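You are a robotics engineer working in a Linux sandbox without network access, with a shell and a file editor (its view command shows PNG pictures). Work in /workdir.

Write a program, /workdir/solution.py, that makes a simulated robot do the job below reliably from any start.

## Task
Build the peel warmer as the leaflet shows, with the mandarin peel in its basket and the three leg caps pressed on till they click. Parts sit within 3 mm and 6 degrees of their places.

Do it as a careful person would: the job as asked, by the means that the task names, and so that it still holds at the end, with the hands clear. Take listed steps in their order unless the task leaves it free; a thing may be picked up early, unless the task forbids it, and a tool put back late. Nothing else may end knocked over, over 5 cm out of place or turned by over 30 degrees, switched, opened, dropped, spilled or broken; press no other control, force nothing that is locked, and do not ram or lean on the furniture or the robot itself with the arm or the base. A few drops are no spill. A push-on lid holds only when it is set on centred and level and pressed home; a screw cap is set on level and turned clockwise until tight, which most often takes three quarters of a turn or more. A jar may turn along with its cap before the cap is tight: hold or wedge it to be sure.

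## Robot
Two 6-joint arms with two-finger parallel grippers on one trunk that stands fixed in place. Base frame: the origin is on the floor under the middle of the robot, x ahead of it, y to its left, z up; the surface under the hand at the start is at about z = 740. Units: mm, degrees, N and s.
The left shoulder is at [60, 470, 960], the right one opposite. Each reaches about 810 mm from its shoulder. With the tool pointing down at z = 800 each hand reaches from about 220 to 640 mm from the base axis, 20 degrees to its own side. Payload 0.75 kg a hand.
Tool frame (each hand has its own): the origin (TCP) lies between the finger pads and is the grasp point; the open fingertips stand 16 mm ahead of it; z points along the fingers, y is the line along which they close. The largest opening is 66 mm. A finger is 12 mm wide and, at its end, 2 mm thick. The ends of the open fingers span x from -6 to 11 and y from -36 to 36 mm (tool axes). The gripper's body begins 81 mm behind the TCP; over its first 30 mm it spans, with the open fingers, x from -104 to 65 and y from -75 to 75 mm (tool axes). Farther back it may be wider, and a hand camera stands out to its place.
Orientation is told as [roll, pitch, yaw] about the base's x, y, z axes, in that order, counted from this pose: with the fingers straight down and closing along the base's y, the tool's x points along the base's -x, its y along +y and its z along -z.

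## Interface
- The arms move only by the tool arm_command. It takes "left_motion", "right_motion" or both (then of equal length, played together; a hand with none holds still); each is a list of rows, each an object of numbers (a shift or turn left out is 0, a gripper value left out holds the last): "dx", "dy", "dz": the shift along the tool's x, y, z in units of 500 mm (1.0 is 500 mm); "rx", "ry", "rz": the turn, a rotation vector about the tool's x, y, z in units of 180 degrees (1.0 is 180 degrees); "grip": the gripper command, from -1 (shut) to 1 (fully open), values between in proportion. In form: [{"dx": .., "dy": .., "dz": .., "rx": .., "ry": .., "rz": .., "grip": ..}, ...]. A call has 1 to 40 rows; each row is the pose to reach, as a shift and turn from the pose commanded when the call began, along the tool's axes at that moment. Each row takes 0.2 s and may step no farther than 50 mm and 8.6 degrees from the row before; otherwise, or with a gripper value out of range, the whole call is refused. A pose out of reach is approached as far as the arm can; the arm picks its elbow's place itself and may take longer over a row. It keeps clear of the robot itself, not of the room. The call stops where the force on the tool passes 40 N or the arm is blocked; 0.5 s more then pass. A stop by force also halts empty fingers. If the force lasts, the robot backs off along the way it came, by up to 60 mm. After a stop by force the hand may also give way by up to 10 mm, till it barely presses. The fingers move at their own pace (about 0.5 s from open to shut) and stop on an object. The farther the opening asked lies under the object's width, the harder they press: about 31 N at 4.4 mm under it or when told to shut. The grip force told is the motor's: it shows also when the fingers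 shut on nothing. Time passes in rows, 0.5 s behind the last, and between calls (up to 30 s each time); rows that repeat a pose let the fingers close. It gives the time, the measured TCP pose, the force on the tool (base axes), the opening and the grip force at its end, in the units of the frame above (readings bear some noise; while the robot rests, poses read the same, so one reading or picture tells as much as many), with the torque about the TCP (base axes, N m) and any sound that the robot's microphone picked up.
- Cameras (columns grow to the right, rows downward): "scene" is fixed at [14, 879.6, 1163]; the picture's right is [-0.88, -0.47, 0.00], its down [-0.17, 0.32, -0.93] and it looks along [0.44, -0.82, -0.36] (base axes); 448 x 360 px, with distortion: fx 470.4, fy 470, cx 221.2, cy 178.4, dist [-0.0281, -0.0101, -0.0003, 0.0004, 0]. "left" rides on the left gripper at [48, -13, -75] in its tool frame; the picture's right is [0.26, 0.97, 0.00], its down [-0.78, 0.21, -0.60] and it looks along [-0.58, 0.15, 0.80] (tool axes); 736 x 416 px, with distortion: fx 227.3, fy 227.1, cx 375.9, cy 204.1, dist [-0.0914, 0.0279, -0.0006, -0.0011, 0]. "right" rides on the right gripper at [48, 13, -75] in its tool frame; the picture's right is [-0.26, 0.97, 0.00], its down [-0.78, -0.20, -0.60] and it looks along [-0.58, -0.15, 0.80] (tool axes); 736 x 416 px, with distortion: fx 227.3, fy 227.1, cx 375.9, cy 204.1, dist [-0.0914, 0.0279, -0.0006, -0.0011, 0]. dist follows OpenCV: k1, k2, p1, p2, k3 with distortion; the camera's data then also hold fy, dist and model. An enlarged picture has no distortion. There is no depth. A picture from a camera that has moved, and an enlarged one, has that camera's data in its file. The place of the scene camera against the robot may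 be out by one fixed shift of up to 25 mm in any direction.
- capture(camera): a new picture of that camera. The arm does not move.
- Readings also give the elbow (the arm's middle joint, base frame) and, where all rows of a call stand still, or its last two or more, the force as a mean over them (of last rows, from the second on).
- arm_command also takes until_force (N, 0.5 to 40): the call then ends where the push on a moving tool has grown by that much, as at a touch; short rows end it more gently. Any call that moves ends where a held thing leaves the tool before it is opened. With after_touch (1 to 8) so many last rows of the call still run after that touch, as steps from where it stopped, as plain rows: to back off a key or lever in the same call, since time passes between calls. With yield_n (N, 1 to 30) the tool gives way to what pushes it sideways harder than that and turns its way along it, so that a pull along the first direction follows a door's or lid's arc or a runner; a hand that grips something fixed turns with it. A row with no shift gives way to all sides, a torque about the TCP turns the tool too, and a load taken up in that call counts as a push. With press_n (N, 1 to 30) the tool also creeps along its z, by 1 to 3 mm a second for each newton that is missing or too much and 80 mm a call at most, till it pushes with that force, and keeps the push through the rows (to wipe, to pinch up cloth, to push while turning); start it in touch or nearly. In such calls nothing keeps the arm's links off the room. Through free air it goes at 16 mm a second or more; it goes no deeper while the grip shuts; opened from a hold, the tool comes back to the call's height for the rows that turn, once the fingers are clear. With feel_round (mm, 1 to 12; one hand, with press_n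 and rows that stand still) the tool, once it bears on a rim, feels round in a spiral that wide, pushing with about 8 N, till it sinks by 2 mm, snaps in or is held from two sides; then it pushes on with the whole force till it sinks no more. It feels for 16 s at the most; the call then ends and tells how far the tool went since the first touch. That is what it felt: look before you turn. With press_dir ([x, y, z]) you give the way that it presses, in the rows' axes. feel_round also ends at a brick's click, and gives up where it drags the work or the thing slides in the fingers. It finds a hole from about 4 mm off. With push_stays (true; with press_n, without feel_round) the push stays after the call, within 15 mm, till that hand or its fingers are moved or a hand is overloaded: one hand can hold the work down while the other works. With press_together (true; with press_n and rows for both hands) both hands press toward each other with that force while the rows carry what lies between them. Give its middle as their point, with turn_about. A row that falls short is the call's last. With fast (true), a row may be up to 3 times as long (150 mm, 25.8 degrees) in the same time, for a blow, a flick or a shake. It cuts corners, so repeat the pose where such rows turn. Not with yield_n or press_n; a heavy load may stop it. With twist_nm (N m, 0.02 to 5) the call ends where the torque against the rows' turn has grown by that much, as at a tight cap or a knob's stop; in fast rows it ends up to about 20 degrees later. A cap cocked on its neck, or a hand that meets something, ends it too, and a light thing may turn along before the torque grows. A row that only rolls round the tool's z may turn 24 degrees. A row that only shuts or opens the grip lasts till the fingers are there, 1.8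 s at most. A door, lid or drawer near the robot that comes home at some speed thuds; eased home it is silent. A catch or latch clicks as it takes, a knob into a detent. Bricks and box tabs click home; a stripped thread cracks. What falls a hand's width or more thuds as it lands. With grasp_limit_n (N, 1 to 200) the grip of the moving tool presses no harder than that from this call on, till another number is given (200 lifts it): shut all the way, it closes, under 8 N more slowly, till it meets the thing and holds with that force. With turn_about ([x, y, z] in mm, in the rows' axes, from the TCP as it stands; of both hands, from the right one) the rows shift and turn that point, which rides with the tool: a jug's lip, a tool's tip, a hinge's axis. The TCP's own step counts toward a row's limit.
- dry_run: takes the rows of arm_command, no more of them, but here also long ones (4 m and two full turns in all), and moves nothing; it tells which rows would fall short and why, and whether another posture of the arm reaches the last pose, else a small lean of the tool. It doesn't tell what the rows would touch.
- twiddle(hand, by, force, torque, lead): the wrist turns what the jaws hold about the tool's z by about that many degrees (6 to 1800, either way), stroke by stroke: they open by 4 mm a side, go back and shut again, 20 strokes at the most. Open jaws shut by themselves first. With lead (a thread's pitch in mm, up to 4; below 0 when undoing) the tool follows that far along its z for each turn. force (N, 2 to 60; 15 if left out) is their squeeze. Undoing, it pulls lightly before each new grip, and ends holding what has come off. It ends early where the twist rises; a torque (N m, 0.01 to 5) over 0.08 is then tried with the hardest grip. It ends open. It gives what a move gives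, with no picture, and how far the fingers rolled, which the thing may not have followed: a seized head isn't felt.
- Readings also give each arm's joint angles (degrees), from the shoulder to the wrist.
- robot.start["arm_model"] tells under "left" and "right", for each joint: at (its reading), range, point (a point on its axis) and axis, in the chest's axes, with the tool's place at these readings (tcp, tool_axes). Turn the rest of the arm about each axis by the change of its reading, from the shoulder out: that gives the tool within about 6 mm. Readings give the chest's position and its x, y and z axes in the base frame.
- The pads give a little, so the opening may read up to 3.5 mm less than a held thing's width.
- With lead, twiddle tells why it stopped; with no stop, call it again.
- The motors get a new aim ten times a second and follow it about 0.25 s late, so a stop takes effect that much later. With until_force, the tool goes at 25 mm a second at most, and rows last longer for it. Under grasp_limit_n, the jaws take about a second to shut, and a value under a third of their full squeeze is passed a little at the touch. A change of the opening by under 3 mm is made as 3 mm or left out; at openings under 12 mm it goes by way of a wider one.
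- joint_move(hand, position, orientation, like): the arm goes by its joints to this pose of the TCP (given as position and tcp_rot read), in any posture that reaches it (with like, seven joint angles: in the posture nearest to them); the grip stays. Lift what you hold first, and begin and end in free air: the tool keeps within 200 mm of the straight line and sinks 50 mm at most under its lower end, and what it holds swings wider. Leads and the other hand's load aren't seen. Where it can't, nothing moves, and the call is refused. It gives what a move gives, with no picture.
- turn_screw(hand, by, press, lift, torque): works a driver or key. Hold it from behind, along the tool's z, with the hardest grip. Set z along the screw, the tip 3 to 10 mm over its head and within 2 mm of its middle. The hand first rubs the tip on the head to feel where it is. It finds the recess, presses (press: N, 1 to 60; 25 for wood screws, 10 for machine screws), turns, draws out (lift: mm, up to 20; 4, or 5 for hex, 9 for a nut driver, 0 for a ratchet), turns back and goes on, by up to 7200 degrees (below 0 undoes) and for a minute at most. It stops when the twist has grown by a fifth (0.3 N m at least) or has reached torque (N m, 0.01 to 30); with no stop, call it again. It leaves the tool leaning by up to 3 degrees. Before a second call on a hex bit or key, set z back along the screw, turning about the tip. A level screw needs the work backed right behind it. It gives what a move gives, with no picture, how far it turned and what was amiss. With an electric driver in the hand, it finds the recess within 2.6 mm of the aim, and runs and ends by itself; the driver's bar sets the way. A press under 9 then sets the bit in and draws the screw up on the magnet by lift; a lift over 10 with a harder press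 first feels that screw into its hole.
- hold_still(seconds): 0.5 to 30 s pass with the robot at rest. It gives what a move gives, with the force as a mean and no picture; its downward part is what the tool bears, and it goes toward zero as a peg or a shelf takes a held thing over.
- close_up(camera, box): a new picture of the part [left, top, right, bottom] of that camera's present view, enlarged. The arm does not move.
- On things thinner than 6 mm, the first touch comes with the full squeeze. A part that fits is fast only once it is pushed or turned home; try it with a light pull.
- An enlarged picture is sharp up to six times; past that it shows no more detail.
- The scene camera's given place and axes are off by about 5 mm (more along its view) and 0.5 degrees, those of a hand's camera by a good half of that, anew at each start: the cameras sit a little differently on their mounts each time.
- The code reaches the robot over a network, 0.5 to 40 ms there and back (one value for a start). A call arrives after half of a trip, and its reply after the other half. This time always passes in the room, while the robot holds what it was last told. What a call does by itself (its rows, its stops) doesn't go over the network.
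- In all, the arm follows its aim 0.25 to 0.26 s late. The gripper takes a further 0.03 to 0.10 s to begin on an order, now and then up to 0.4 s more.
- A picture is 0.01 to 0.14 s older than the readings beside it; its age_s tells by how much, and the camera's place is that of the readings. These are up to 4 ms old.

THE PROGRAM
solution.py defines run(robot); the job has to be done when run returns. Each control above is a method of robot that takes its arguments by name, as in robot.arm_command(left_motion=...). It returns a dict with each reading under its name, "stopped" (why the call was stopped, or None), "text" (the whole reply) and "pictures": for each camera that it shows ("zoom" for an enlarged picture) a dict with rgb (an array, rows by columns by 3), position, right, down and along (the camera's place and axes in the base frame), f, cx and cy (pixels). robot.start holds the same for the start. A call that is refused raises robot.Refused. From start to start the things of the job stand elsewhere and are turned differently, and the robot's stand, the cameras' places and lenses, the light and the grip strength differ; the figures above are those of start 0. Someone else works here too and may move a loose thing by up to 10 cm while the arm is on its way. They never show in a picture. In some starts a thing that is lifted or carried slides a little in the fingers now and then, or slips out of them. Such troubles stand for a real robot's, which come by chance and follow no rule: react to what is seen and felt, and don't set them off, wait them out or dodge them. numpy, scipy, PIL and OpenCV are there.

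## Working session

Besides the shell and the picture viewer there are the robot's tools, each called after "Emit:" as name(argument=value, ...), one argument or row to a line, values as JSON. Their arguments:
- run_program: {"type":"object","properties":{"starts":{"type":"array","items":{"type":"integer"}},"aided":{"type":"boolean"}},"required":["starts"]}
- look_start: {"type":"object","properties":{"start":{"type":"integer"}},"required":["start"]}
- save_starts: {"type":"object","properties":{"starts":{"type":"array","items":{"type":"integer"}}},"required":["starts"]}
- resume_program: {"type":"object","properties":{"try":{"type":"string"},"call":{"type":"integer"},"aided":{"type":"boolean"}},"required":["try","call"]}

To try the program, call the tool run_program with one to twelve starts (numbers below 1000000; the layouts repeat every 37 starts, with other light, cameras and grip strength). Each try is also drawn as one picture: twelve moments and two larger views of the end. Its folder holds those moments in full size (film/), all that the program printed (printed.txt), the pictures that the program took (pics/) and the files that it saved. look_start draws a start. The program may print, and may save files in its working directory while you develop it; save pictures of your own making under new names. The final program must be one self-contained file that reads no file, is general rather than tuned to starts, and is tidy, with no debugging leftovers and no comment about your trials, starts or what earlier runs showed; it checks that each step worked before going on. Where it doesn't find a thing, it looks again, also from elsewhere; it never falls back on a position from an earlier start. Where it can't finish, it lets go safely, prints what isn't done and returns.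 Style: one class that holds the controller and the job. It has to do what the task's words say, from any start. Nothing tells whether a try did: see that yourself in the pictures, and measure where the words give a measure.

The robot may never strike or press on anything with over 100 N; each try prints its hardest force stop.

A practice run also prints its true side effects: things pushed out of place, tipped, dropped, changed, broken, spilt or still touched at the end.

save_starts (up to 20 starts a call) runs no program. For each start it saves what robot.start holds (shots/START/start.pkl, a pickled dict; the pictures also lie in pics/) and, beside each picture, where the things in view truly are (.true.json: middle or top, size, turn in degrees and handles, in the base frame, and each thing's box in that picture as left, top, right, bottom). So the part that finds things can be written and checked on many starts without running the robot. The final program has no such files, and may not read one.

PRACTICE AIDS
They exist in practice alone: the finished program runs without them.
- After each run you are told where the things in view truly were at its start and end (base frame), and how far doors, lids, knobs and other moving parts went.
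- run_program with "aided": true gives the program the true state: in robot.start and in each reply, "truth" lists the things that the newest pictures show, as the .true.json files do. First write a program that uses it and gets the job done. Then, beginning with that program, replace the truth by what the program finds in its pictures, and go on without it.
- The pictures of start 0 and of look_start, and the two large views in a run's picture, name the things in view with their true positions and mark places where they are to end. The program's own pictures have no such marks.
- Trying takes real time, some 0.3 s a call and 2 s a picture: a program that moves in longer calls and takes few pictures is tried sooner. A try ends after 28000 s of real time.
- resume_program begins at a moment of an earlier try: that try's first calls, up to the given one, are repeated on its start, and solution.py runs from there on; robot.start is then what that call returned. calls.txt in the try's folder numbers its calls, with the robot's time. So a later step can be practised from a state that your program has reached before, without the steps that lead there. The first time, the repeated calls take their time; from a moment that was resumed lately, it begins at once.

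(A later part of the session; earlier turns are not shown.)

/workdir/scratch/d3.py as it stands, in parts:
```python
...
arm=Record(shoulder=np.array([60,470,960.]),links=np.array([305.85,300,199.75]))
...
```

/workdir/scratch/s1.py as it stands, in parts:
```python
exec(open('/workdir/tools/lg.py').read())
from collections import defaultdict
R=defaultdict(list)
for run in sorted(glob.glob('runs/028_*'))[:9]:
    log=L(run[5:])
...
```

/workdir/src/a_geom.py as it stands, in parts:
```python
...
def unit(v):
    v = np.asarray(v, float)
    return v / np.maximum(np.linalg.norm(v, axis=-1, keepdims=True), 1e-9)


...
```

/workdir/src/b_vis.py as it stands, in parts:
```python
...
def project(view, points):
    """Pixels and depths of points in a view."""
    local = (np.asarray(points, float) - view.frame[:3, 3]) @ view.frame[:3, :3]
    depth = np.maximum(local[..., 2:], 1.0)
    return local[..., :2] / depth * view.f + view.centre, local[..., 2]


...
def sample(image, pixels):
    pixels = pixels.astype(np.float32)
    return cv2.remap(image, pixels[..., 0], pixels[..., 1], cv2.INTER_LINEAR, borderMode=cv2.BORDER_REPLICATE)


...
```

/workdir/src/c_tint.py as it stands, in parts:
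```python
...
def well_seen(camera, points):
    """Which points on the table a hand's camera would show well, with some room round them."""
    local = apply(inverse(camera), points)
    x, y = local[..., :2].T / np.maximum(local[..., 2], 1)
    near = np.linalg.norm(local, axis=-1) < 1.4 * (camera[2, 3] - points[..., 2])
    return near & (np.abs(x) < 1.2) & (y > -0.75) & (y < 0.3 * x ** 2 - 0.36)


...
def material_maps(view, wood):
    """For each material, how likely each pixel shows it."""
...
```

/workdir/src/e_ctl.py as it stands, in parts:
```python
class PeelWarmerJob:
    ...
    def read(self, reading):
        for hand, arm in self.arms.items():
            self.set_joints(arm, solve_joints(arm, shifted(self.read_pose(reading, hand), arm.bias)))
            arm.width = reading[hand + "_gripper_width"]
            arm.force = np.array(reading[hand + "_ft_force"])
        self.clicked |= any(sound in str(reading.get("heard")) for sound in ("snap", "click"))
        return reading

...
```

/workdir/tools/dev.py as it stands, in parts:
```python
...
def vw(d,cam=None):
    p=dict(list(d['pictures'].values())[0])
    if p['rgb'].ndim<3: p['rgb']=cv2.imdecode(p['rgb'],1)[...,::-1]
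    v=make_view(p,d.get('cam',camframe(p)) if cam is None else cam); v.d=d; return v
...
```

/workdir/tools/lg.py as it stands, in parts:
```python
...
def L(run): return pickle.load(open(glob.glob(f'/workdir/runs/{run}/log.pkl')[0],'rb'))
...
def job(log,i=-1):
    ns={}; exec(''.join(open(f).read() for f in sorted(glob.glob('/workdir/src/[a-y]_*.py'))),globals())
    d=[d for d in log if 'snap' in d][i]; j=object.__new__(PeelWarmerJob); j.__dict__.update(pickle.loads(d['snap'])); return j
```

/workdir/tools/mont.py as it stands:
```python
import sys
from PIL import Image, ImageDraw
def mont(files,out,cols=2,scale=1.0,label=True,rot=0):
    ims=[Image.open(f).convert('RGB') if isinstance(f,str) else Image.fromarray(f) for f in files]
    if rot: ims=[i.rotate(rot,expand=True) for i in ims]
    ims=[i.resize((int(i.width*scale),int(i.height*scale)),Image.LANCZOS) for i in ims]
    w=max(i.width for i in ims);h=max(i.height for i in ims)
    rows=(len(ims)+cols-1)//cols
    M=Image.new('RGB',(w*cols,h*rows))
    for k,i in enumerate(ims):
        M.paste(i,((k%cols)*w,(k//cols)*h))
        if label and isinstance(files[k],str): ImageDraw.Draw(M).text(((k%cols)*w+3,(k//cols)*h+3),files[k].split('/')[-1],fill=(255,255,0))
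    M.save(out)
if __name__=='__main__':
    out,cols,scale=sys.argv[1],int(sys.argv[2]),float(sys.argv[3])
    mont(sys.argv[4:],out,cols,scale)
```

View /workdir/scratch/o.png

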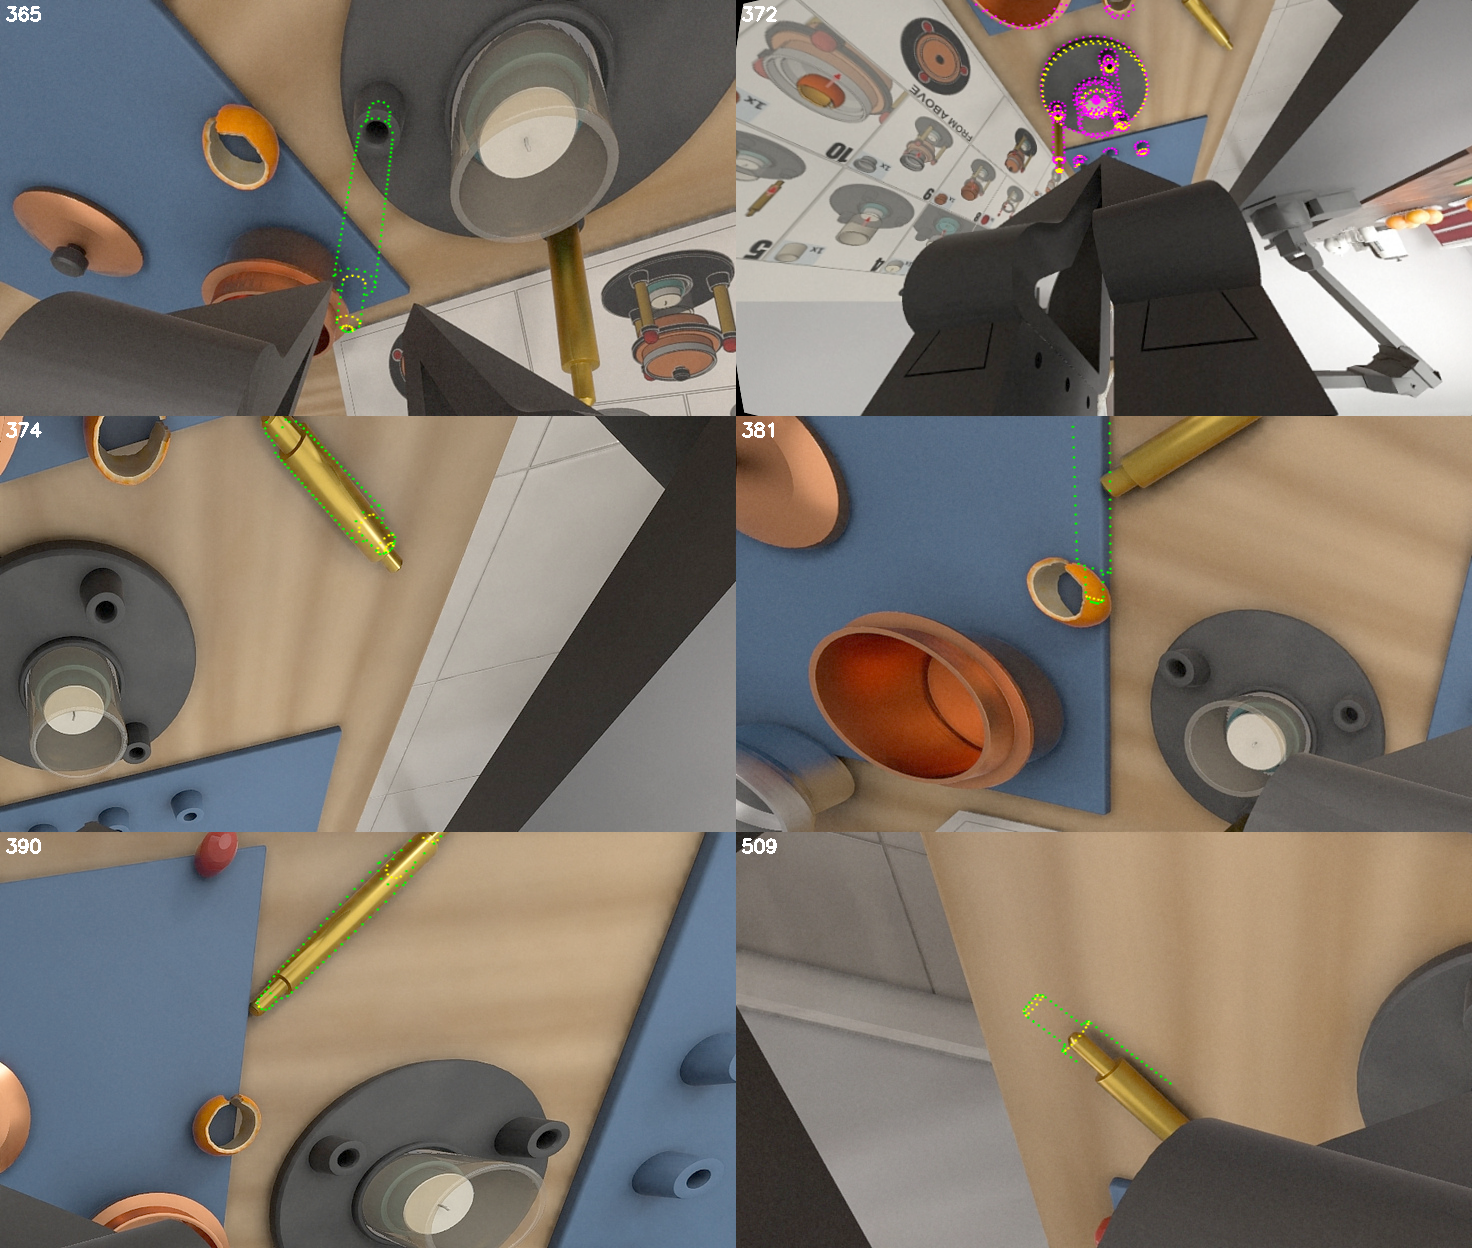

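```bash
cd /workdir && cat > scratch/q1.py <<'E'
exec(open('/workdir/tools/lg.py').read())
import collections
tot=collections.Counter()
for f in sorted(glob.glob('runs/028_*')+glob.glob('runs/032_*')+glob.glob('runs/033_*')):
    log=L(f[5:]); i=0
    while i<len(log):
        d=log[i]
        if d['stack'][:2]==['put_on','lower']:
            j=i
            while log[j]['stack'][:2]==['put_on','lower']: j+=1
            seg=[e for e in log[i:j] if 'steer' in e]; kind=d['tag'].rstrip('012'); tot[kind]+=1
            n=sum(e['steer'][2]>0 for e in seg)
            if n and kind!='cap':
                z=[e['steer'][1][2]+e['steer'][0][2] for e in seg]; k=[e['steer'][2]>0 for e in seg].index(True)
                print(f[5:],i,kind,'pushes',n,'first at',f'{z[k-1]-z[0]:.1f}','end',f'{z[-1]-z[0]:.1f}','Fz',' '.join(f"{e[e['h']+'_ft_force'][2]:.0f}" for e in seg[k-1:]),'next',log[j]['stack'][1:2])
            i=j
        else: i+=1
print(tot)
E
python scratch/q1.py | cut -c1-170
```

```text
028_start0 304 leg pushes 1 first at -1.5 end -14.6 Fz 3 0 1 4 4 next ['let_go']
028_start0 463 ring pushes 1 first at -15.9 end -17.0 Fz 1 4 next ['let_go']
028_start0 679 pot pushes 2 first at -18.6 end -40.1 Fz 2 -1 0 -0 0 -0 -0 1 2 5 next ['centre']
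028_start0 750 basket pushes 2 first at -16.2 end -36.5 Fz 2 -1 1 1 1 -2 next ['centre']
028_start10 288 leg pushes 1 first at 0.1 end -17.2 Fz 2 2 2 2 2 3 3 next ['let_go']
028_start10 347 leg pushes 4 first at -14.7 end -17.4 Fz 4 8 8 14 12 next ['let_go']
028_start10 468 ring pushes 1 first at 0.2 end -19.3 Fz 0 -3 0 0 -1 -1 0 1 2 next ['let_go']
028_start10 693 pot pushes 1 first at -1.0 end -35.3 Fz 0 1 1 1 0 0 -1 -1 -0 -1 1 next ['centre']
028_start10 756 basket pushes 1 first at -4.1 end -33.8 Fz 1 1 1 1 2 2 2 3 2 2 3 next ['centre']
028_start11 303 leg pushes 1 first at -13.0 end -16.1 Fz 2 7 next ['let_go']
028_start11 697 pot pushes 1 first at -19.2 end -36.0 Fz 0 -1 0 3 5 next ['centre']
028_start11 761 basket pushes 1 first at -11.7 end -35.2 Fz 0 2 2 3 2 2 6 next ['centre']
028_start12 289 leg pushes 1 first at -4.7 end -17.5 Fz 2 1 3 2 next ['let_go']
028_start12 666 pot pushes 1 first at -10.6 end -32.6 Fz -0 1 1 0 1 1 1 2 4 next ['centre']
028_start12 858 lid pushes 1 first at -5.9 end -7.1 Fz 1 6 next ['centre']
028_start13 138 holder pushes 1 first at -3.4 end -8.1 Fz 4 3 8 next ['let_go']
028_start13 248 chimney pushes 2 first at -3.2 end -24.0 Fz 2 1 2 2 4 2 4 next ['let_go']
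028_start13 320 leg pushes 4 first at -15.2 end -16.4 Fz 2 5 6 7 10 next ['let_go']
028_start13 441 leg pushes 1 first at -6.9 end -16.7 Fz 3 2 3 3 4 next ['let_go']
028_start13 702 pot pushes 1 first at -25.4 end -38.9 Fz 0 0 -1 0 next ['centre']
028_start13 765 basket pushes 1 first at -18.2 end -33.1 Fz 2 1 3 3 0 next ['centre']
028_start14 312 leg pushes 1 first at -3.9 end -17.9 Fz 2 2 2 2 next ['let_go']
028_start14 372 leg pushes 1 first at -10.0 end -15.7 Fz 2 6 next ['let_go']
028_start14 809 basket pushes 1 first at -1.0 end -37.1 Fz 2 0 2 2 2 2 0 1 0 3 2 -0 0 next ['centre']
028_start15 309 leg pushes 1 first at -8.9 end -14.9 Fz 2 2 3 next ['let_go']
028_start15 365 leg pushes 2 first at 0.0 end -17.8 Fz 8 10 0 4 3 5 next ['let_go']
028_start15 424 leg pushes 1 first at -17.5 end -19.6 Fz 5 8 next ['let_go']
028_start15 483 ring pushes 1 first at -1.0 end -17.6 Fz 2 0 1 0 1 -1 3 next ['let_go']
028_start15 794 basket pushes 2 first at -6.4 end -35.1 Fz 2 2 2 2 2 2 3 1 1 2 1 next ['centre']
028_start15 1022 lid pushes 1 first at -0.9 end -9.5 Fz 2 2 2 next ['centre']
028_start23 252 chimney pushes 1 first at -10.0 end -21.9 Fz 3 5 3 next ['let_go']
028_start23 469 ring pushes 1 first at -1.3 end -16.3 Fz 1 -0 1 -0 1 2 next ['let_go']
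028_start23 681 pot pushes 1 first at -9.7 end -35.2 Fz 0 0 0 1 -0 0 1 1 -1 next ['centre']
028_start23 754 basket pushes 1 first at -4.0 end -34.4 Fz 2 2 2 1 2 2 1 2 next ['centre']
028_start4 213 chimney pushes 1 first at -17.4 end -25.0 Fz 2 2 6 next ['let_go']
028_start4 329 leg pushes 1 first at -7.9 end -17.8 Fz -0 2 5 6 7 next ['let_go']
028_start6 339 leg pushes 1 first at -0.2 end -17.2 Fz 2 1 2 3 2 2 2 next ['let_go']
028_start6 396 leg pushes 1 first at -7.1 end -18.7 Fz 2 1 2 3 5 next ['let_go']
028_start6 721 pot pushes 1 first at -28.0 end -41.7 Fz -0 -2 -3 next ['centre']
028_start6 778 basket pushes 1 first at -30.1 end -35.0 Fz 2 2 next ['centre']
028_start7 145 holder pushes 1 first at -0.7 end -3.9 Fz 6 5 next ['let_go']
028_start7 308 leg pushes 1 first at -1.6 end -18.3 Fz 2 1 4 3 4 5 next ['let_go']
028_start8 279 chimney pushes 1 first at -8.3 end -24.0 Fz 2 1 2 3 8 10 6 next ['let_go']
028_start8 393 leg pushes 1 first at -0.2 end -17.2 Fz 2 1 2 2 2 5 next ['let_go']
028_start8 494 ring pushes 1 first at -12.9 end -14.3 Fz 1 3 next ['let_go']
032_start16 330 leg pushes 1 first at -1.0 end -17.4 Fz 3 2 2 4 2 3 4 next ['let_go']
032_start16 393 leg pushes 1 first at -0.4 end -18.3 Fz 2 3 1 2 2 2 4 next ['let_go']
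032_start16 489 ring pushes 1 first at -6.4 end -15.5 Fz 2 -1 0 1 next ['let_go']
032_start16 922 lid pushes 7 first at -0.2 end -5.3 Fz 3 6 10 14 14 16 17 21 21 19 next []
032_start18 658 pot pushes 1 first at -16.0 end -38.6 Fz 1 0 1 0 1 4 3 7 next ['centre']
032_start18 734 basket pushes 1 first at -14.1 end -36.7 Fz 2 1 1 3 4 4 4 next ['centre']
032_start19 212 chimney pushes 1 first at -12.2 end -20.8 Fz 3 0 2 4 next ['let_go']
032_start19 316 leg pushes 2 first at -13.3 end -15.1 Fz 6 6 6 next ['let_go']
032_start19 669 pot pushes 1 first at -20.6 end -39.9 Fz 1 1 -3 2 next ['centre']
032_start20 298 leg pushes 1 first at -1.6 end -17.5 Fz 4 2 3 2 2 4 next ['let_go']
032_start20 364 leg pushes 1 first at -0.4 end -18.0 Fz 0 -1 1 3 3 next ['let_go']
032_start20 738 pot pushes 1 first at -19.7 end -37.9 Fz 1 -0 0 0 2 next ['centre']
032_start20 801 basket pushes 1 first at -34.2 end -34.7 Fz 1 7 next ['centre']
032_start21 442 leg pushes 1 first at -3.4 end -15.0 Fz 1 2 2 3 next ['let_go']
032_start21 568 leg pushes 6 first at -0.1 end -0.3 Fz 4 5 8 10 14 14 15 next []
032_start21 594 leg pushes 2 first at -0.3 end -20.6 Fz 0 0 3 1 2 2 3 next ['let_go']
032_start24 227 chimney pushes 1 first at -11.0 end -20.6 Fz 1 2 3 3 next ['let_go']
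032_start24 640 pot pushes 1 first at -36.7 end -38.5 Fz 2 5 next ['centre']
032_start24 709 basket pushes 1 first at -19.9 end -31.5 Fz 3 2 2 3 4 next ['centre']
032_start24 832 lid pushes 1 first at -3.8 end -13.2 Fz 1 1 3 next ['centre']
032_start25 520 ring pushes 7 first at -4.1 end -12.1 Fz 1 1 3 7 8 11 10 12 14 14 17 next ['let_go']
032_start25 779 pot pushes 1 first at -0.3 end -36.0 Fz -1 -0 1 1 1 1 -3 2 0 0 0 0 1 next ['centre']
032_start25 846 basket pushes 1 first at -6.5 end -34.7 Fz 2 -0 2 2 4 2 3 5 next ['centre']
032_start26 236 chimney pushes 1 first at -18.5 end -24.0 Fz 2 2 4 next ['let_go']
032_start27 243 chimney pushes 1 first at -11.6 end -23.2 Fz 2 2 2 2 next ['let_go']
032_start27 304 leg pushes 5 first at -15.5 end -15.4 Fz 4 9 10 10 12 13 next ['let_go']
032_start27 427 leg pushes 1 first at -16.3 end -19.7 Fz 6 8 next ['let_go']
032_start27 477 ring pushes 3 first at -12.6 end -13.0 Fz 6 4 7 9 next ['let_go']
032_start27 784 basket pushes 1 first at -28.1 end -33.7 Fz 3 5 next ['centre']
032_start27 905 lid pushes 1 first at -6.4 end -7.5 Fz 3 8 next ['centre']
032_start28 180 holder pushes 1 first at -2.8 end -6.7 Fz 5 4 next ['let_go']
032_start28 414 leg pushes 1 first at -10.1 end -15.4 Fz 2 4 next ['let_go']
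032_start28 477 leg pushes 1 first at -5.6 end -14.9 Fz 2 3 2 3 next ['let_go']
032_start28 530 ring pushes 1 first at -2.4 end -18.7 Fz -0 0 -0 1 1 2 next ['let_go']
032_start28 837 basket pushes 1 first at -0.7 end -31.7 Fz 2 0 0 2 2 3 -0 3 3 1 2 next ['centre']
032_start28 1119 lid pushes 1 first at -1.4 end -7.5 Fz 3 2 next ['centre']
032_start7 295 leg pushes 6 first at 0.1 end -0.6 Fz 5 9 12 15 16 18 18 next []
032_start7 777 pot pushes 1 first at -11.5 end -38.8 Fz -0 -1 -1 -0 2 -1 0 1 3 next ['centre']
032_start7 842 basket pushes 1 first at 0.8 end -35.6 Fz 2 0 0 2 -0 3 3 2 2 1 2 2 7 next ['centre']
032_start8 222 tealight pushes 1 first at -0.3 end -3.3 Fz 2 2 next ['let_go']
032_start8 850 basket pushes 1 first at -31.4 end -35.9 Fz 3 7 next ['centre']
033_start16 345 leg pushes 1 first at -0.1 end -18.0 Fz 4 4 1 2 2 3 next ['let_go']
033_start16 649 pot pushes 1 first at -33.3 end -35.7 Fz 2 6 next ['centre']
033_start16 725 basket pushes 1 first at -3.8 end -36.1 Fz 2 -0 2 1 4 3 2 2 2 1 2 5 next ['centre']
033_start16 851 lid pushes 1 first at -0.2 end -10.1 Fz 1 2 4 next ['centre']
033_start18 135 holder pushes 1 first at -4.3 end -6.9 Fz 10 8 next ['let_go']
033_start18 292 leg pushes 5 first at -3.4 end -3.3 Fz 5 7 13 12 14 15 next []
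033_start18 381 leg pushes 6 first at -0.0 end -0.3 Fz 4 9 10 12 14 15 18 next []
033_start18 533 ring pushes 1 first at -17.8 end -19.2 Fz 2 6 next ['let_go']
033_start18 749 pot pushes 1 first at 1.1 end -37.1 Fz 1 -0 -2 -3 0 -1 0 -1 -2 0 1 2 0 next ['centre']
033_start18 815 basket pushes 1 first at -5.0 end -35.0 Fz 2 1 2 3 2 3 1 3 next ['centre']
033_start21 239 chimney pushes 6 first at -12.2 end -28.3 Fz 2 5 5 6 7 7 7 9 10 12 12 next ['let_go']
033_start21 311 leg pushes 5 first at 0.2 end 0.2 Fz 2 7 7 11 12 14 next []
033_start21 340 leg pushes 1 first at -2.5 end -18.3 Fz 3 2 3 4 5 5 next ['let_go']
033_start21 443 leg pushes 6 first at 0.1 end -0.3 Fz 5 7 10 11 13 15 17 next []
033_start21 508 ring pushes 1 first at -8.3 end -19.5 Fz 1 1 1 2 2 next ['let_go']
033_start21 721 pot pushes 1 first at -4.7 end -42.1 Fz 1 -0 2 2 1 0 0 1 2 1 2 1 next ['centre']
033_start31 194 tealight pushes 1 first at -0.7 end -5.4 Fz 3 6 next ['let_go']
033_start31 248 chimney pushes 1 first at -11.0 end -23.1 Fz 6 5 2 6 next ['let_go']
033_start31 667 pot pushes 1 first at -10.3 end -39.0 Fz 0 1 0 0 1 1 -1 -0 0 1 next ['centre']
033_start31 732 basket pushes 1 first at -25.0 end -35.8 Fz 2 1 -1 next ['centre']
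033_start32 682 pot pushes 1 first at -17.9 end -36.4 Fz 1 1 2 0 -0 1 next ['centre']
033_start32 756 basket pushes 1 first at -28.7 end -33.8 Fz 2 4 6 next ['centre']
033_start33 120 holder pushes 1 first at -0.9 end -3.5 Fz 6 4 next ['let_go']
033_start33 217 chimney pushes 1 first at -10.8 end -21.5 Fz 2 2 3 4 next ['let_go']
033_start33 278 leg pushes 1 first at -1.6 end -16.7 Fz 2 1 2 2 next ['let_go']
033_start33 345 leg pushes 1 first at -13.7 end -15.5 Fz 5 5 next ['let_go']
033_start33 714 basket pushes 1 first at -6.7 end -32.5 Fz -0 -2 2 0 2 -0 2 3 3 1 next ['centre']
033_start34 270 chimney pushes 1 first at -13.3 end -21.7 Fz 4 2 2 5 next ['let_go']
033_start34 337 leg pushes 1 first at -3.2 end -18.8 Fz 1 0 1 3 2 next ['let_go']
033_start34 392 leg pushes 1 first at -7.3 end -15.3 Fz 2 5 5 next ['let_go']
033_start34 774 basket pushes 1 first at -23.0 end -33.9 Fz 2 -0 1 4 next ['centre']
033_start35 289 chimney pushes 1 first at -2.4 end -23.6 Fz 2 4 0 1 1 1 3 next ['let_go']
033_start35 466 leg pushes 1 first at -15.9 end -18.8 Fz 2 4 next ['let_go']
033_start35 778 pot pushes 1 first at -2.6 end -37.2 Fz 0 -1 0 1 -0 -2 1 1 0 2 4 next ['centre']
033_start35 849 basket pushes 1 first at -16.7 end -34.3 Fz 2 2 2 2 2 1 3 next ['centre']
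033_start36 127 holder pushes 1 first at -5.1 end -7.8 Fz 7 4 next ['let_go']
033_start36 346 leg pushes 7 first at -0.3 end -17.8 Fz 3 6 7 11 11 15 15 17 18 16 18 17 17 next ['let_go']
Counter({'leg': 108, 'cap': 96, 'peel': 55, 'holder': 34, 'tealight': 34, 'chimney': 34, 'ring': 33, 'pot': 32, 'basket': 31, 'lid': 30})
```

```bash
cd /workdir && cat tools/dev.py | head -60; cat > scratch/q1.py <<'E'
exec(open('/workdir/tools/lg.py').read())
log=L('033_start36'); j=job(log,1)
mid=np.array([329.,-48,745]); ax=unit([-1,1.1,0])
ims=[]
for i,d in enumerate(log):
    if i>370 and d['call']=='capture' and well_seen(d['cam'],mid):
        v=vw(d); arm=j.arms[d['h']]; m=material_maps(v,arm.wood)
        P=mid+np.linspace(-40,40,40)[:,None]*ax; P=np.r_[P,P+[3,3,0],P-[3,3,0]]
        px=project(v,P)[0][None]; c=np.log(sample(v.smooth,px)[0]/arm.wood+.1)
        t=np.c_[c[:,0]-c[:,2],c[:,1]-(c[:,0]+c[:,2])/2,c.mean(1)]
        print(i,d['h'],' '.join(f"{k}{sample(m[k],px).mean():.2f}" for k in m if sample(m[k],px).mean()>.05),np.round(np.percentile(t,[15,50,85],axis=0).T,2).tolist())
        if len(ims)<6:
            im=v.rgb.copy(); im[m['brass']>.5]=(255,0,255); ims.append(im)
mont(ims,'/workdir/scratch/o.png',2)
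E
python scratch/q1.py | cut -c1-170
```

```text
import sys,pickle,time,glob,os
sys.path.insert(0,'/workdir/tools')
from mont import mont
for f in ('a_geom','b_vis','c_shapes','c_tint','d_grip','d_kin'):
    if os.path.exists(f'/workdir/src/{f}.py'): exec(open(f'/workdir/src/{f}.py').read())
np.set_printoptions(precision=2,suppress=True,linewidth=200)
def camframe(p):
    return pose(p['position'],Rotation.from_matrix(np.array([p['right'],p['down'],p['along']]).T).as_matrix())
def draw(view,items,scale=1,others=()):
    im=cv2.resize(view.rgb,None,fx=scale,fy=scale,interpolation=cv2.INTER_CUBIC)
    for it in items:
        s,T=it[:2]; col=it[2] if len(it)>2 else (0,255,0)
        sc=view.f/np.linalg.norm(T[:3,3]-view.frame[:3,3])
        P,_,w=visible_edges(view,s,T,5/sc/scale,others)
        for (u,v),k in zip((project(view,apply(T,P))[0]+.5)*scale-.5,w):
            cv2.circle(im,(int(u*16),int(v*16)),10,col if k==1 else (255,255,0),-1,cv2.LINE_AA,4)
    return im
def hough(fits,places,rr,zz,step=0.1,nphi=72,power=1.0):
    R,Z=np.meshgrid(np.arange(*rr,step),np.arange(*zz,step)[::-1]); acc=np.zeros(R.shape); cnt=np.zeros(R.shape)+1e-9
    for v,T in fits:
        gx,gy=(cv2.Sobel(v.tone,cv2.CV_32F,*d,scale=.25) for d in((1,0),(0,1)))
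        G=np.dstack([(gx*gx).sum(2),(gx*gy).sum(2),(gy*gy).sum(2)])
        for ox,oy in places:
            for ph in np.linspace(0,2*np.pi,nphi,endpoint=False)+np.random.rand():
                o=np.array([np.cos(ph),np.sin(ph),0]); P=apply(T,R[...,None]*o+Z[...,None]*EZ+[ox,oy,0])
                px=project(v,P)[0]; t=T[:3,:3]@np.array([-o[1],o[0],0])
                a=unit(project(v,P[::10,::10].reshape(-1,3).mean(0)+.1*t)[0]-project(v,P[::10,::10].reshape(-1,3).mean(0))[0]); n=np.array([a[1],-a[0]])
                g=sample(G,px); s=g[...,0]*n[0]**2+2*g[...,1]*n[0]*n[1]+g[...,2]*n[1]**2; tot=g[...,0]+g[...,2]+1e-9
                m=inside(v,px); s=np.maximum(s,0); acc+=m*(s/tot)**3*np.minimum(np.sqrt(s),.25)**power; cnt+=m
    return acc/cnt,rr,zz,step
def hshow(H,zoom=2,prof=None):
    A,rr,zz,step=H; A=(A-A.min())/(np.percentile(A,99.9)-A.min()); im=cv2.applyColorMap((np.clip(A,0,1)**.8*255).astype(np.uint8),cv2.COLORMAP_INFERNO)[...,::-1]
    im=np.ascontiguousarray(cv2.resize(im,None,fx=zoom,fy=zoom)); k=zoom/step; X=lambda r:int((r-rr[0])*k+zoom/2); Y=lambda z:int((zz[1]-step-z)*k+zoom/2)
    for r in range(int(np.ceil(rr[0])),int(rr[1])+1):
        cv2.line(im,(X(r),0),(X(r),8 if r%5 else 16),(255,255,255),1)
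        if r%5==0: cv2.putText(im,str(r),(X(r)+2,26),0,.4,(255,255,255),1)
    for z in range(int(np.ceil(zz[0])),int(zz[1])+1):
        cv2.line(im,(0,Y(z)),(8 if z%5 else 16,Y(z)),(255,255,255),1)
        if z%5==0: cv2.putText(im,str(z),(18,Y(z)+4),0,.4,(255,255,255),1)
    if prof is not None: cv2.polylines(im,[np.array([(X(p[0]),Y(p[1])) for p in prof])],True,(0,255,0),1)
    return im
def hpeaks(H,n=8):
    from scipy.ndimage import maximum_filter
    A,rr,zz,step=H; m=(A==maximum_filter(A,int(.7/step)|1)); i,j=np.nonzero(m); o=np.argsort(-A[i,j])[:n]
    return [(round(rr[0]+j[k]*step,1),round(zz[1]-step-i[k]*step,1),int(100*A[i[k],j[k]]/A.max())) for k in o]
def fitgeom(make,x0,data,sig=None,iters=4,clear=False,others=lambda T:(),blur=(2,1.3,1)):
    """jointly refine outline numbers x and the poses in data=[(view,T)]"""
    x=np.array(x0,float); data=[list(d) for d in data]; n=len(x); sig=np.full(n,1.0) if sig is None else np.array(sig,float)
    from scipy.spatial import cKDTree
    for it in range(iters):
        S=make(x); H=np.diag(1/sig**2); g=(np.array(x0)-x)/sig**2; fs=[]
        SS=[make(x+0.05*np.eye(n)[k]) for k in range(n)]
        for d in data:
            v=d[0]; r=refine([v],S,d[1],(10,10),others(d[1]),blur=blur); T=d[1]=r.frame; fs.append(r.found)
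            sc=v.f/np.linalg.norm(T[:3,3]-v.frame[:3,3]); P,t,w=visible_edges(v,S,T,5/sc,others(T)); W=apply(T,P)
            px,nr=edge_normals(v,W,t@T[:3,:3].T); off,st=edge_peaks(v,px,nr,7); s=2.0 if it<iters/2 else 1.2
            m=st*np.exp(-.5*(off/s)**2); tot=m.sum(1); tr=w*tot/(tot+.25)/(4*s)**2; gap=(m*off).sum(1)/(tot+1e-9)
            A=twist_rows(v,W,T[:3,3],nr); B=np.zeros((len(P),n))
            P0,t0,_=outline(S,T,v.frame[:3,3],5/sc)
            for k in range(n):
461 left brass0.49 orange0.50 [[0.29, 0.59, 0.68], [0.14, 0.28, 0.31], [-0.34, -0.22, 0.03]]
492 right brass0.35 orange0.64 [[0.48, 0.56, 0.7], [0.17, 0.27, 0.32], [-0.37, -0.05, 0.34]]
498 left brass0.62 orange0.37 [[0.37, 0.63, 0.72], [0.15, 0.29, 0.32], [-0.42, -0.37, -0.28]]
535 left brass0.65 orange0.34 [[0.37, 0.68, 0.78], [0.15, 0.31, 0.34], [-0.49, -0.42, -0.33]]
584 right brass0.29 orange0.71 [[0.52, 0.72, 1.04], [0.27, 0.3, 0.39], [-0.6, -0.05, 0.33]]
618 left brass0.55 orange0.44 [[0.41, 0.6, 0.82], [0.19, 0.3, 0.36], [-0.47, -0.36, -0.04]]
634 right brass0.45 orange0.54 [[0.53, 0.64, 0.7], [0.17, 0.28, 0.33], [-0.53, -0.22, 0.18]]
637 right brass0.34 orange0.66 [[0.64, 0.82, 1.02], [0.3, 0.33, 0.37], [-0.62, -0.29, 0.19]]
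640 right brass0.32 orange0.68 [[0.54, 0.6, 0.81], [0.24, 0.29, 0.35], [-0.47, -0.01, 0.38]]
656 right brass0.33 orange0.67 [[0.56, 0.63, 0.76], [0.22, 0.3, 0.33], [-0.42, 0.03, 0.26]]
665 right brass0.42 orange0.57 [[0.49, 0.59, 0.7], [0.16, 0.29, 0.33], [-0.38, -0.21, 0.2]]
677 left brass0.59 orange0.37 [[0.33, 0.64, 0.73], [0.12, 0.3, 0.33], [-0.45, -0.38, -0.21]]
688 right brass0.31 orange0.69 [[0.5, 0.64, 0.95], [0.26, 0.3, 0.35], [-0.51, -0.02, 0.32]]
696 left brass0.73 orange0.26 [[0.41, 0.66, 0.8], [0.17, 0.3, 0.34], [-0.54, -0.47, -0.42]]
723 right brass0.30 orange0.70 [[0.43, 0.58, 1.01], [0.24, 0.28, 0.37], [-0.58, 0.21, 0.36]]
745 right brass0.32 orange0.68 [[0.53, 0.73, 1.08], [0.28, 0.3, 0.39], [-0.65, -0.05, 0.32]]
750 right brass0.38 orange0.57 [[0.37, 0.57, 0.7], [0.12, 0.29, 0.33], [-0.3, -0.16, 0.22]]
755 right brass0.31 orange0.69 [[0.52, 0.62, 0.87], [0.27, 0.29, 0.33], [-0.52, 0.14, 0.28]]
796 right wood0.12 brass0.28 orange0.60 [[0.19, 0.56, 0.62], [0.08, 0.28, 0.3], [-0.24, 0.11, 0.24]]
800 right brass0.47 orange0.50 [[0.4, 0.66, 0.72], [0.12, 0.31, 0.33], [-0.4, -0.28, -0.04]]
803 right brass0.32 orange0.68 [[0.51, 0.62, 0.77], [0.26, 0.28, 0.32], [-0.45, 0.13, 0.3]]
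809 left brass0.51 orange0.48 [[0.39, 0.66, 0.71], [0.17, 0.31, 0.33], [-0.4, -0.3, -0.07]]
815 right brass0.37 orange0.63 [[0.51, 0.68, 0.87], [0.26, 0.29, 0.35], [-0.58, -0.08, 0.28]]
844 right brass0.33 orange0.67 [[0.45, 0.55, 0.86], [0.24, 0.27, 0.33], [-0.51, 0.24, 0.36]]
863 left brass0.60 orange0.39 [[0.43, 0.69, 0.77], [0.16, 0.32, 0.35], [-0.48, -0.41, -0.27]]
873 right brass0.41 orange0.57 [[0.46, 0.59, 0.7], [0.15, 0.29, 0.32], [-0.37, -0.19, 0.16]]
876 right brass0.38 orange0.61 [[0.52, 0.66, 0.78], [0.18, 0.28, 0.34], [-0.5, -0.14, 0.31]]
882 right brass0.31 orange0.69 [[0.52, 0.61, 0.9], [0.26, 0.29, 0.33], [-0.53, 0.17, 0.31]]
899 right brass0.36 orange0.63 [[0.53, 0.57, 0.78], [0.2, 0.28, 0.33], [-0.5, -0.05, 0.33]]
950 right brass0.30 orange0.68 [[0.53, 0.61, 0.72], [0.21, 0.29, 0.33], [-0.39, 0.21, 0.32]]
965 right brass0.43 orange0.56 [[0.53, 0.66, 0.81], [0.18, 0.28, 0.34], [-0.58, -0.27, 0.22]]
971 right brass0.38 orange0.62 [[0.54, 0.63, 0.74], [0.23, 0.29, 0.32], [-0.55, 0.1, 0.24]]
985 right brass0.34 orange0.61 [[0.34, 0.54, 0.88], [0.12, 0.25, 0.38], [-0.38, -0.18, 0.37]]
991 right brass0.31 orange0.68 [[0.54, 0.61, 0.76], [0.22, 0.29, 0.32], [-0.44, 0.21, 0.32]]
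999 right brass0.53 orange0.46 [[0.5, 0.72, 0.89], [0.15, 0.33, 0.36], [-0.54, -0.45, -0.23]]
1005 right brass0.30 orange0.69 [[0.57, 0.65, 0.77], [0.23, 0.3, 0.33], [-0.42, 0.1, 0.27]]
1009 right brass0.39 orange0.57 [[0.45, 0.57, 0.71], [0.13, 0.28, 0.32], [-0.42, -0.17, 0.25]]
1021 right brass0.41 orange0.56 [[0.36, 0.56, 0.98], [0.14, 0.25, 0.41], [-0.52, -0.33, 0.29]]
1024 right brass0.43 orange0.56 [[0.61, 0.73, 0.8], [0.19, 0.33, 0.36], [-0.5, -0.35, 0.06]]
1029 left brass0.58 orange0.41 [[0.41, 0.65, 0.75], [0.16, 0.3, 0.33], [-0.46, -0.37, -0.2]]
1040 right brass0.37 orange0.63 [[0.5, 0.68, 0.96], [0.26, 0.31, 0.35], [-0.62, -0.14, 0.26]]
1056 right brass0.25 orange0.75 [[0.41, 0.55, 1.05], [0.23, 0.27, 0.4], [-0.47, 0.33, 0.45]]
1092 right brass0.34 orange0.66 [[0.53, 0.71, 1.02], [0.27, 0.29, 0.38], [-0.66, -0.11, 0.32]]
1097 right brass0.33 orange0.67 [[0.52, 0.58, 0.62], [0.2, 0.28, 0.31], [-0.33, 0.18, 0.29]]
1102 right brass0.31 orange0.68 [[0.52, 0.63, 0.83], [0.27, 0.29, 0.32], [-0.48, 0.15, 0.27]]
1144 left brass0.56 orange0.44 [[0.35, 0.61, 0.75], [0.16, 0.3, 0.33], [-0.43, -0.3, -0.03]]
1162 right brass0.28 orange0.72 [[0.51, 0.62, 0.91], [0.27, 0.29, 0.33], [-0.48, 0.2, 0.36]]
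1172 right brass0.30 orange0.70 [[0.52, 0.73, 1.1], [0.27, 0.32, 0.4], [-0.64, -0.05, 0.31]]
1213 right brass0.30 orange0.69 [[0.54, 0.61, 0.71], [0.23, 0.29, 0.33], [-0.4, 0.22, 0.32]]
1217 right brass0.36 orange0.60 [[0.45, 0.58, 0.67], [0.15, 0.28, 0.31], [-0.39, -0.09, 0.32]]
1220 right brass0.36 orange0.63 [[0.58, 0.73, 1.02], [0.26, 0.32, 0.36], [-0.63, -0.24, 0.22]]
1231 right brass0.28 orange0.72 [[0.52, 0.71, 1.1], [0.27, 0.31, 0.39], [-0.59, -0.01, 0.33]]
1279 right brass0.30 orange0.70 [[0.51, 0.63, 0.89], [0.26, 0.28, 0.33], [-0.5, 0.13, 0.34]]
1297 left brass0.63 orange0.35 [[0.4, 0.68, 0.73], [0.15, 0.31, 0.33], [-0.47, -0.42, -0.26]]
```

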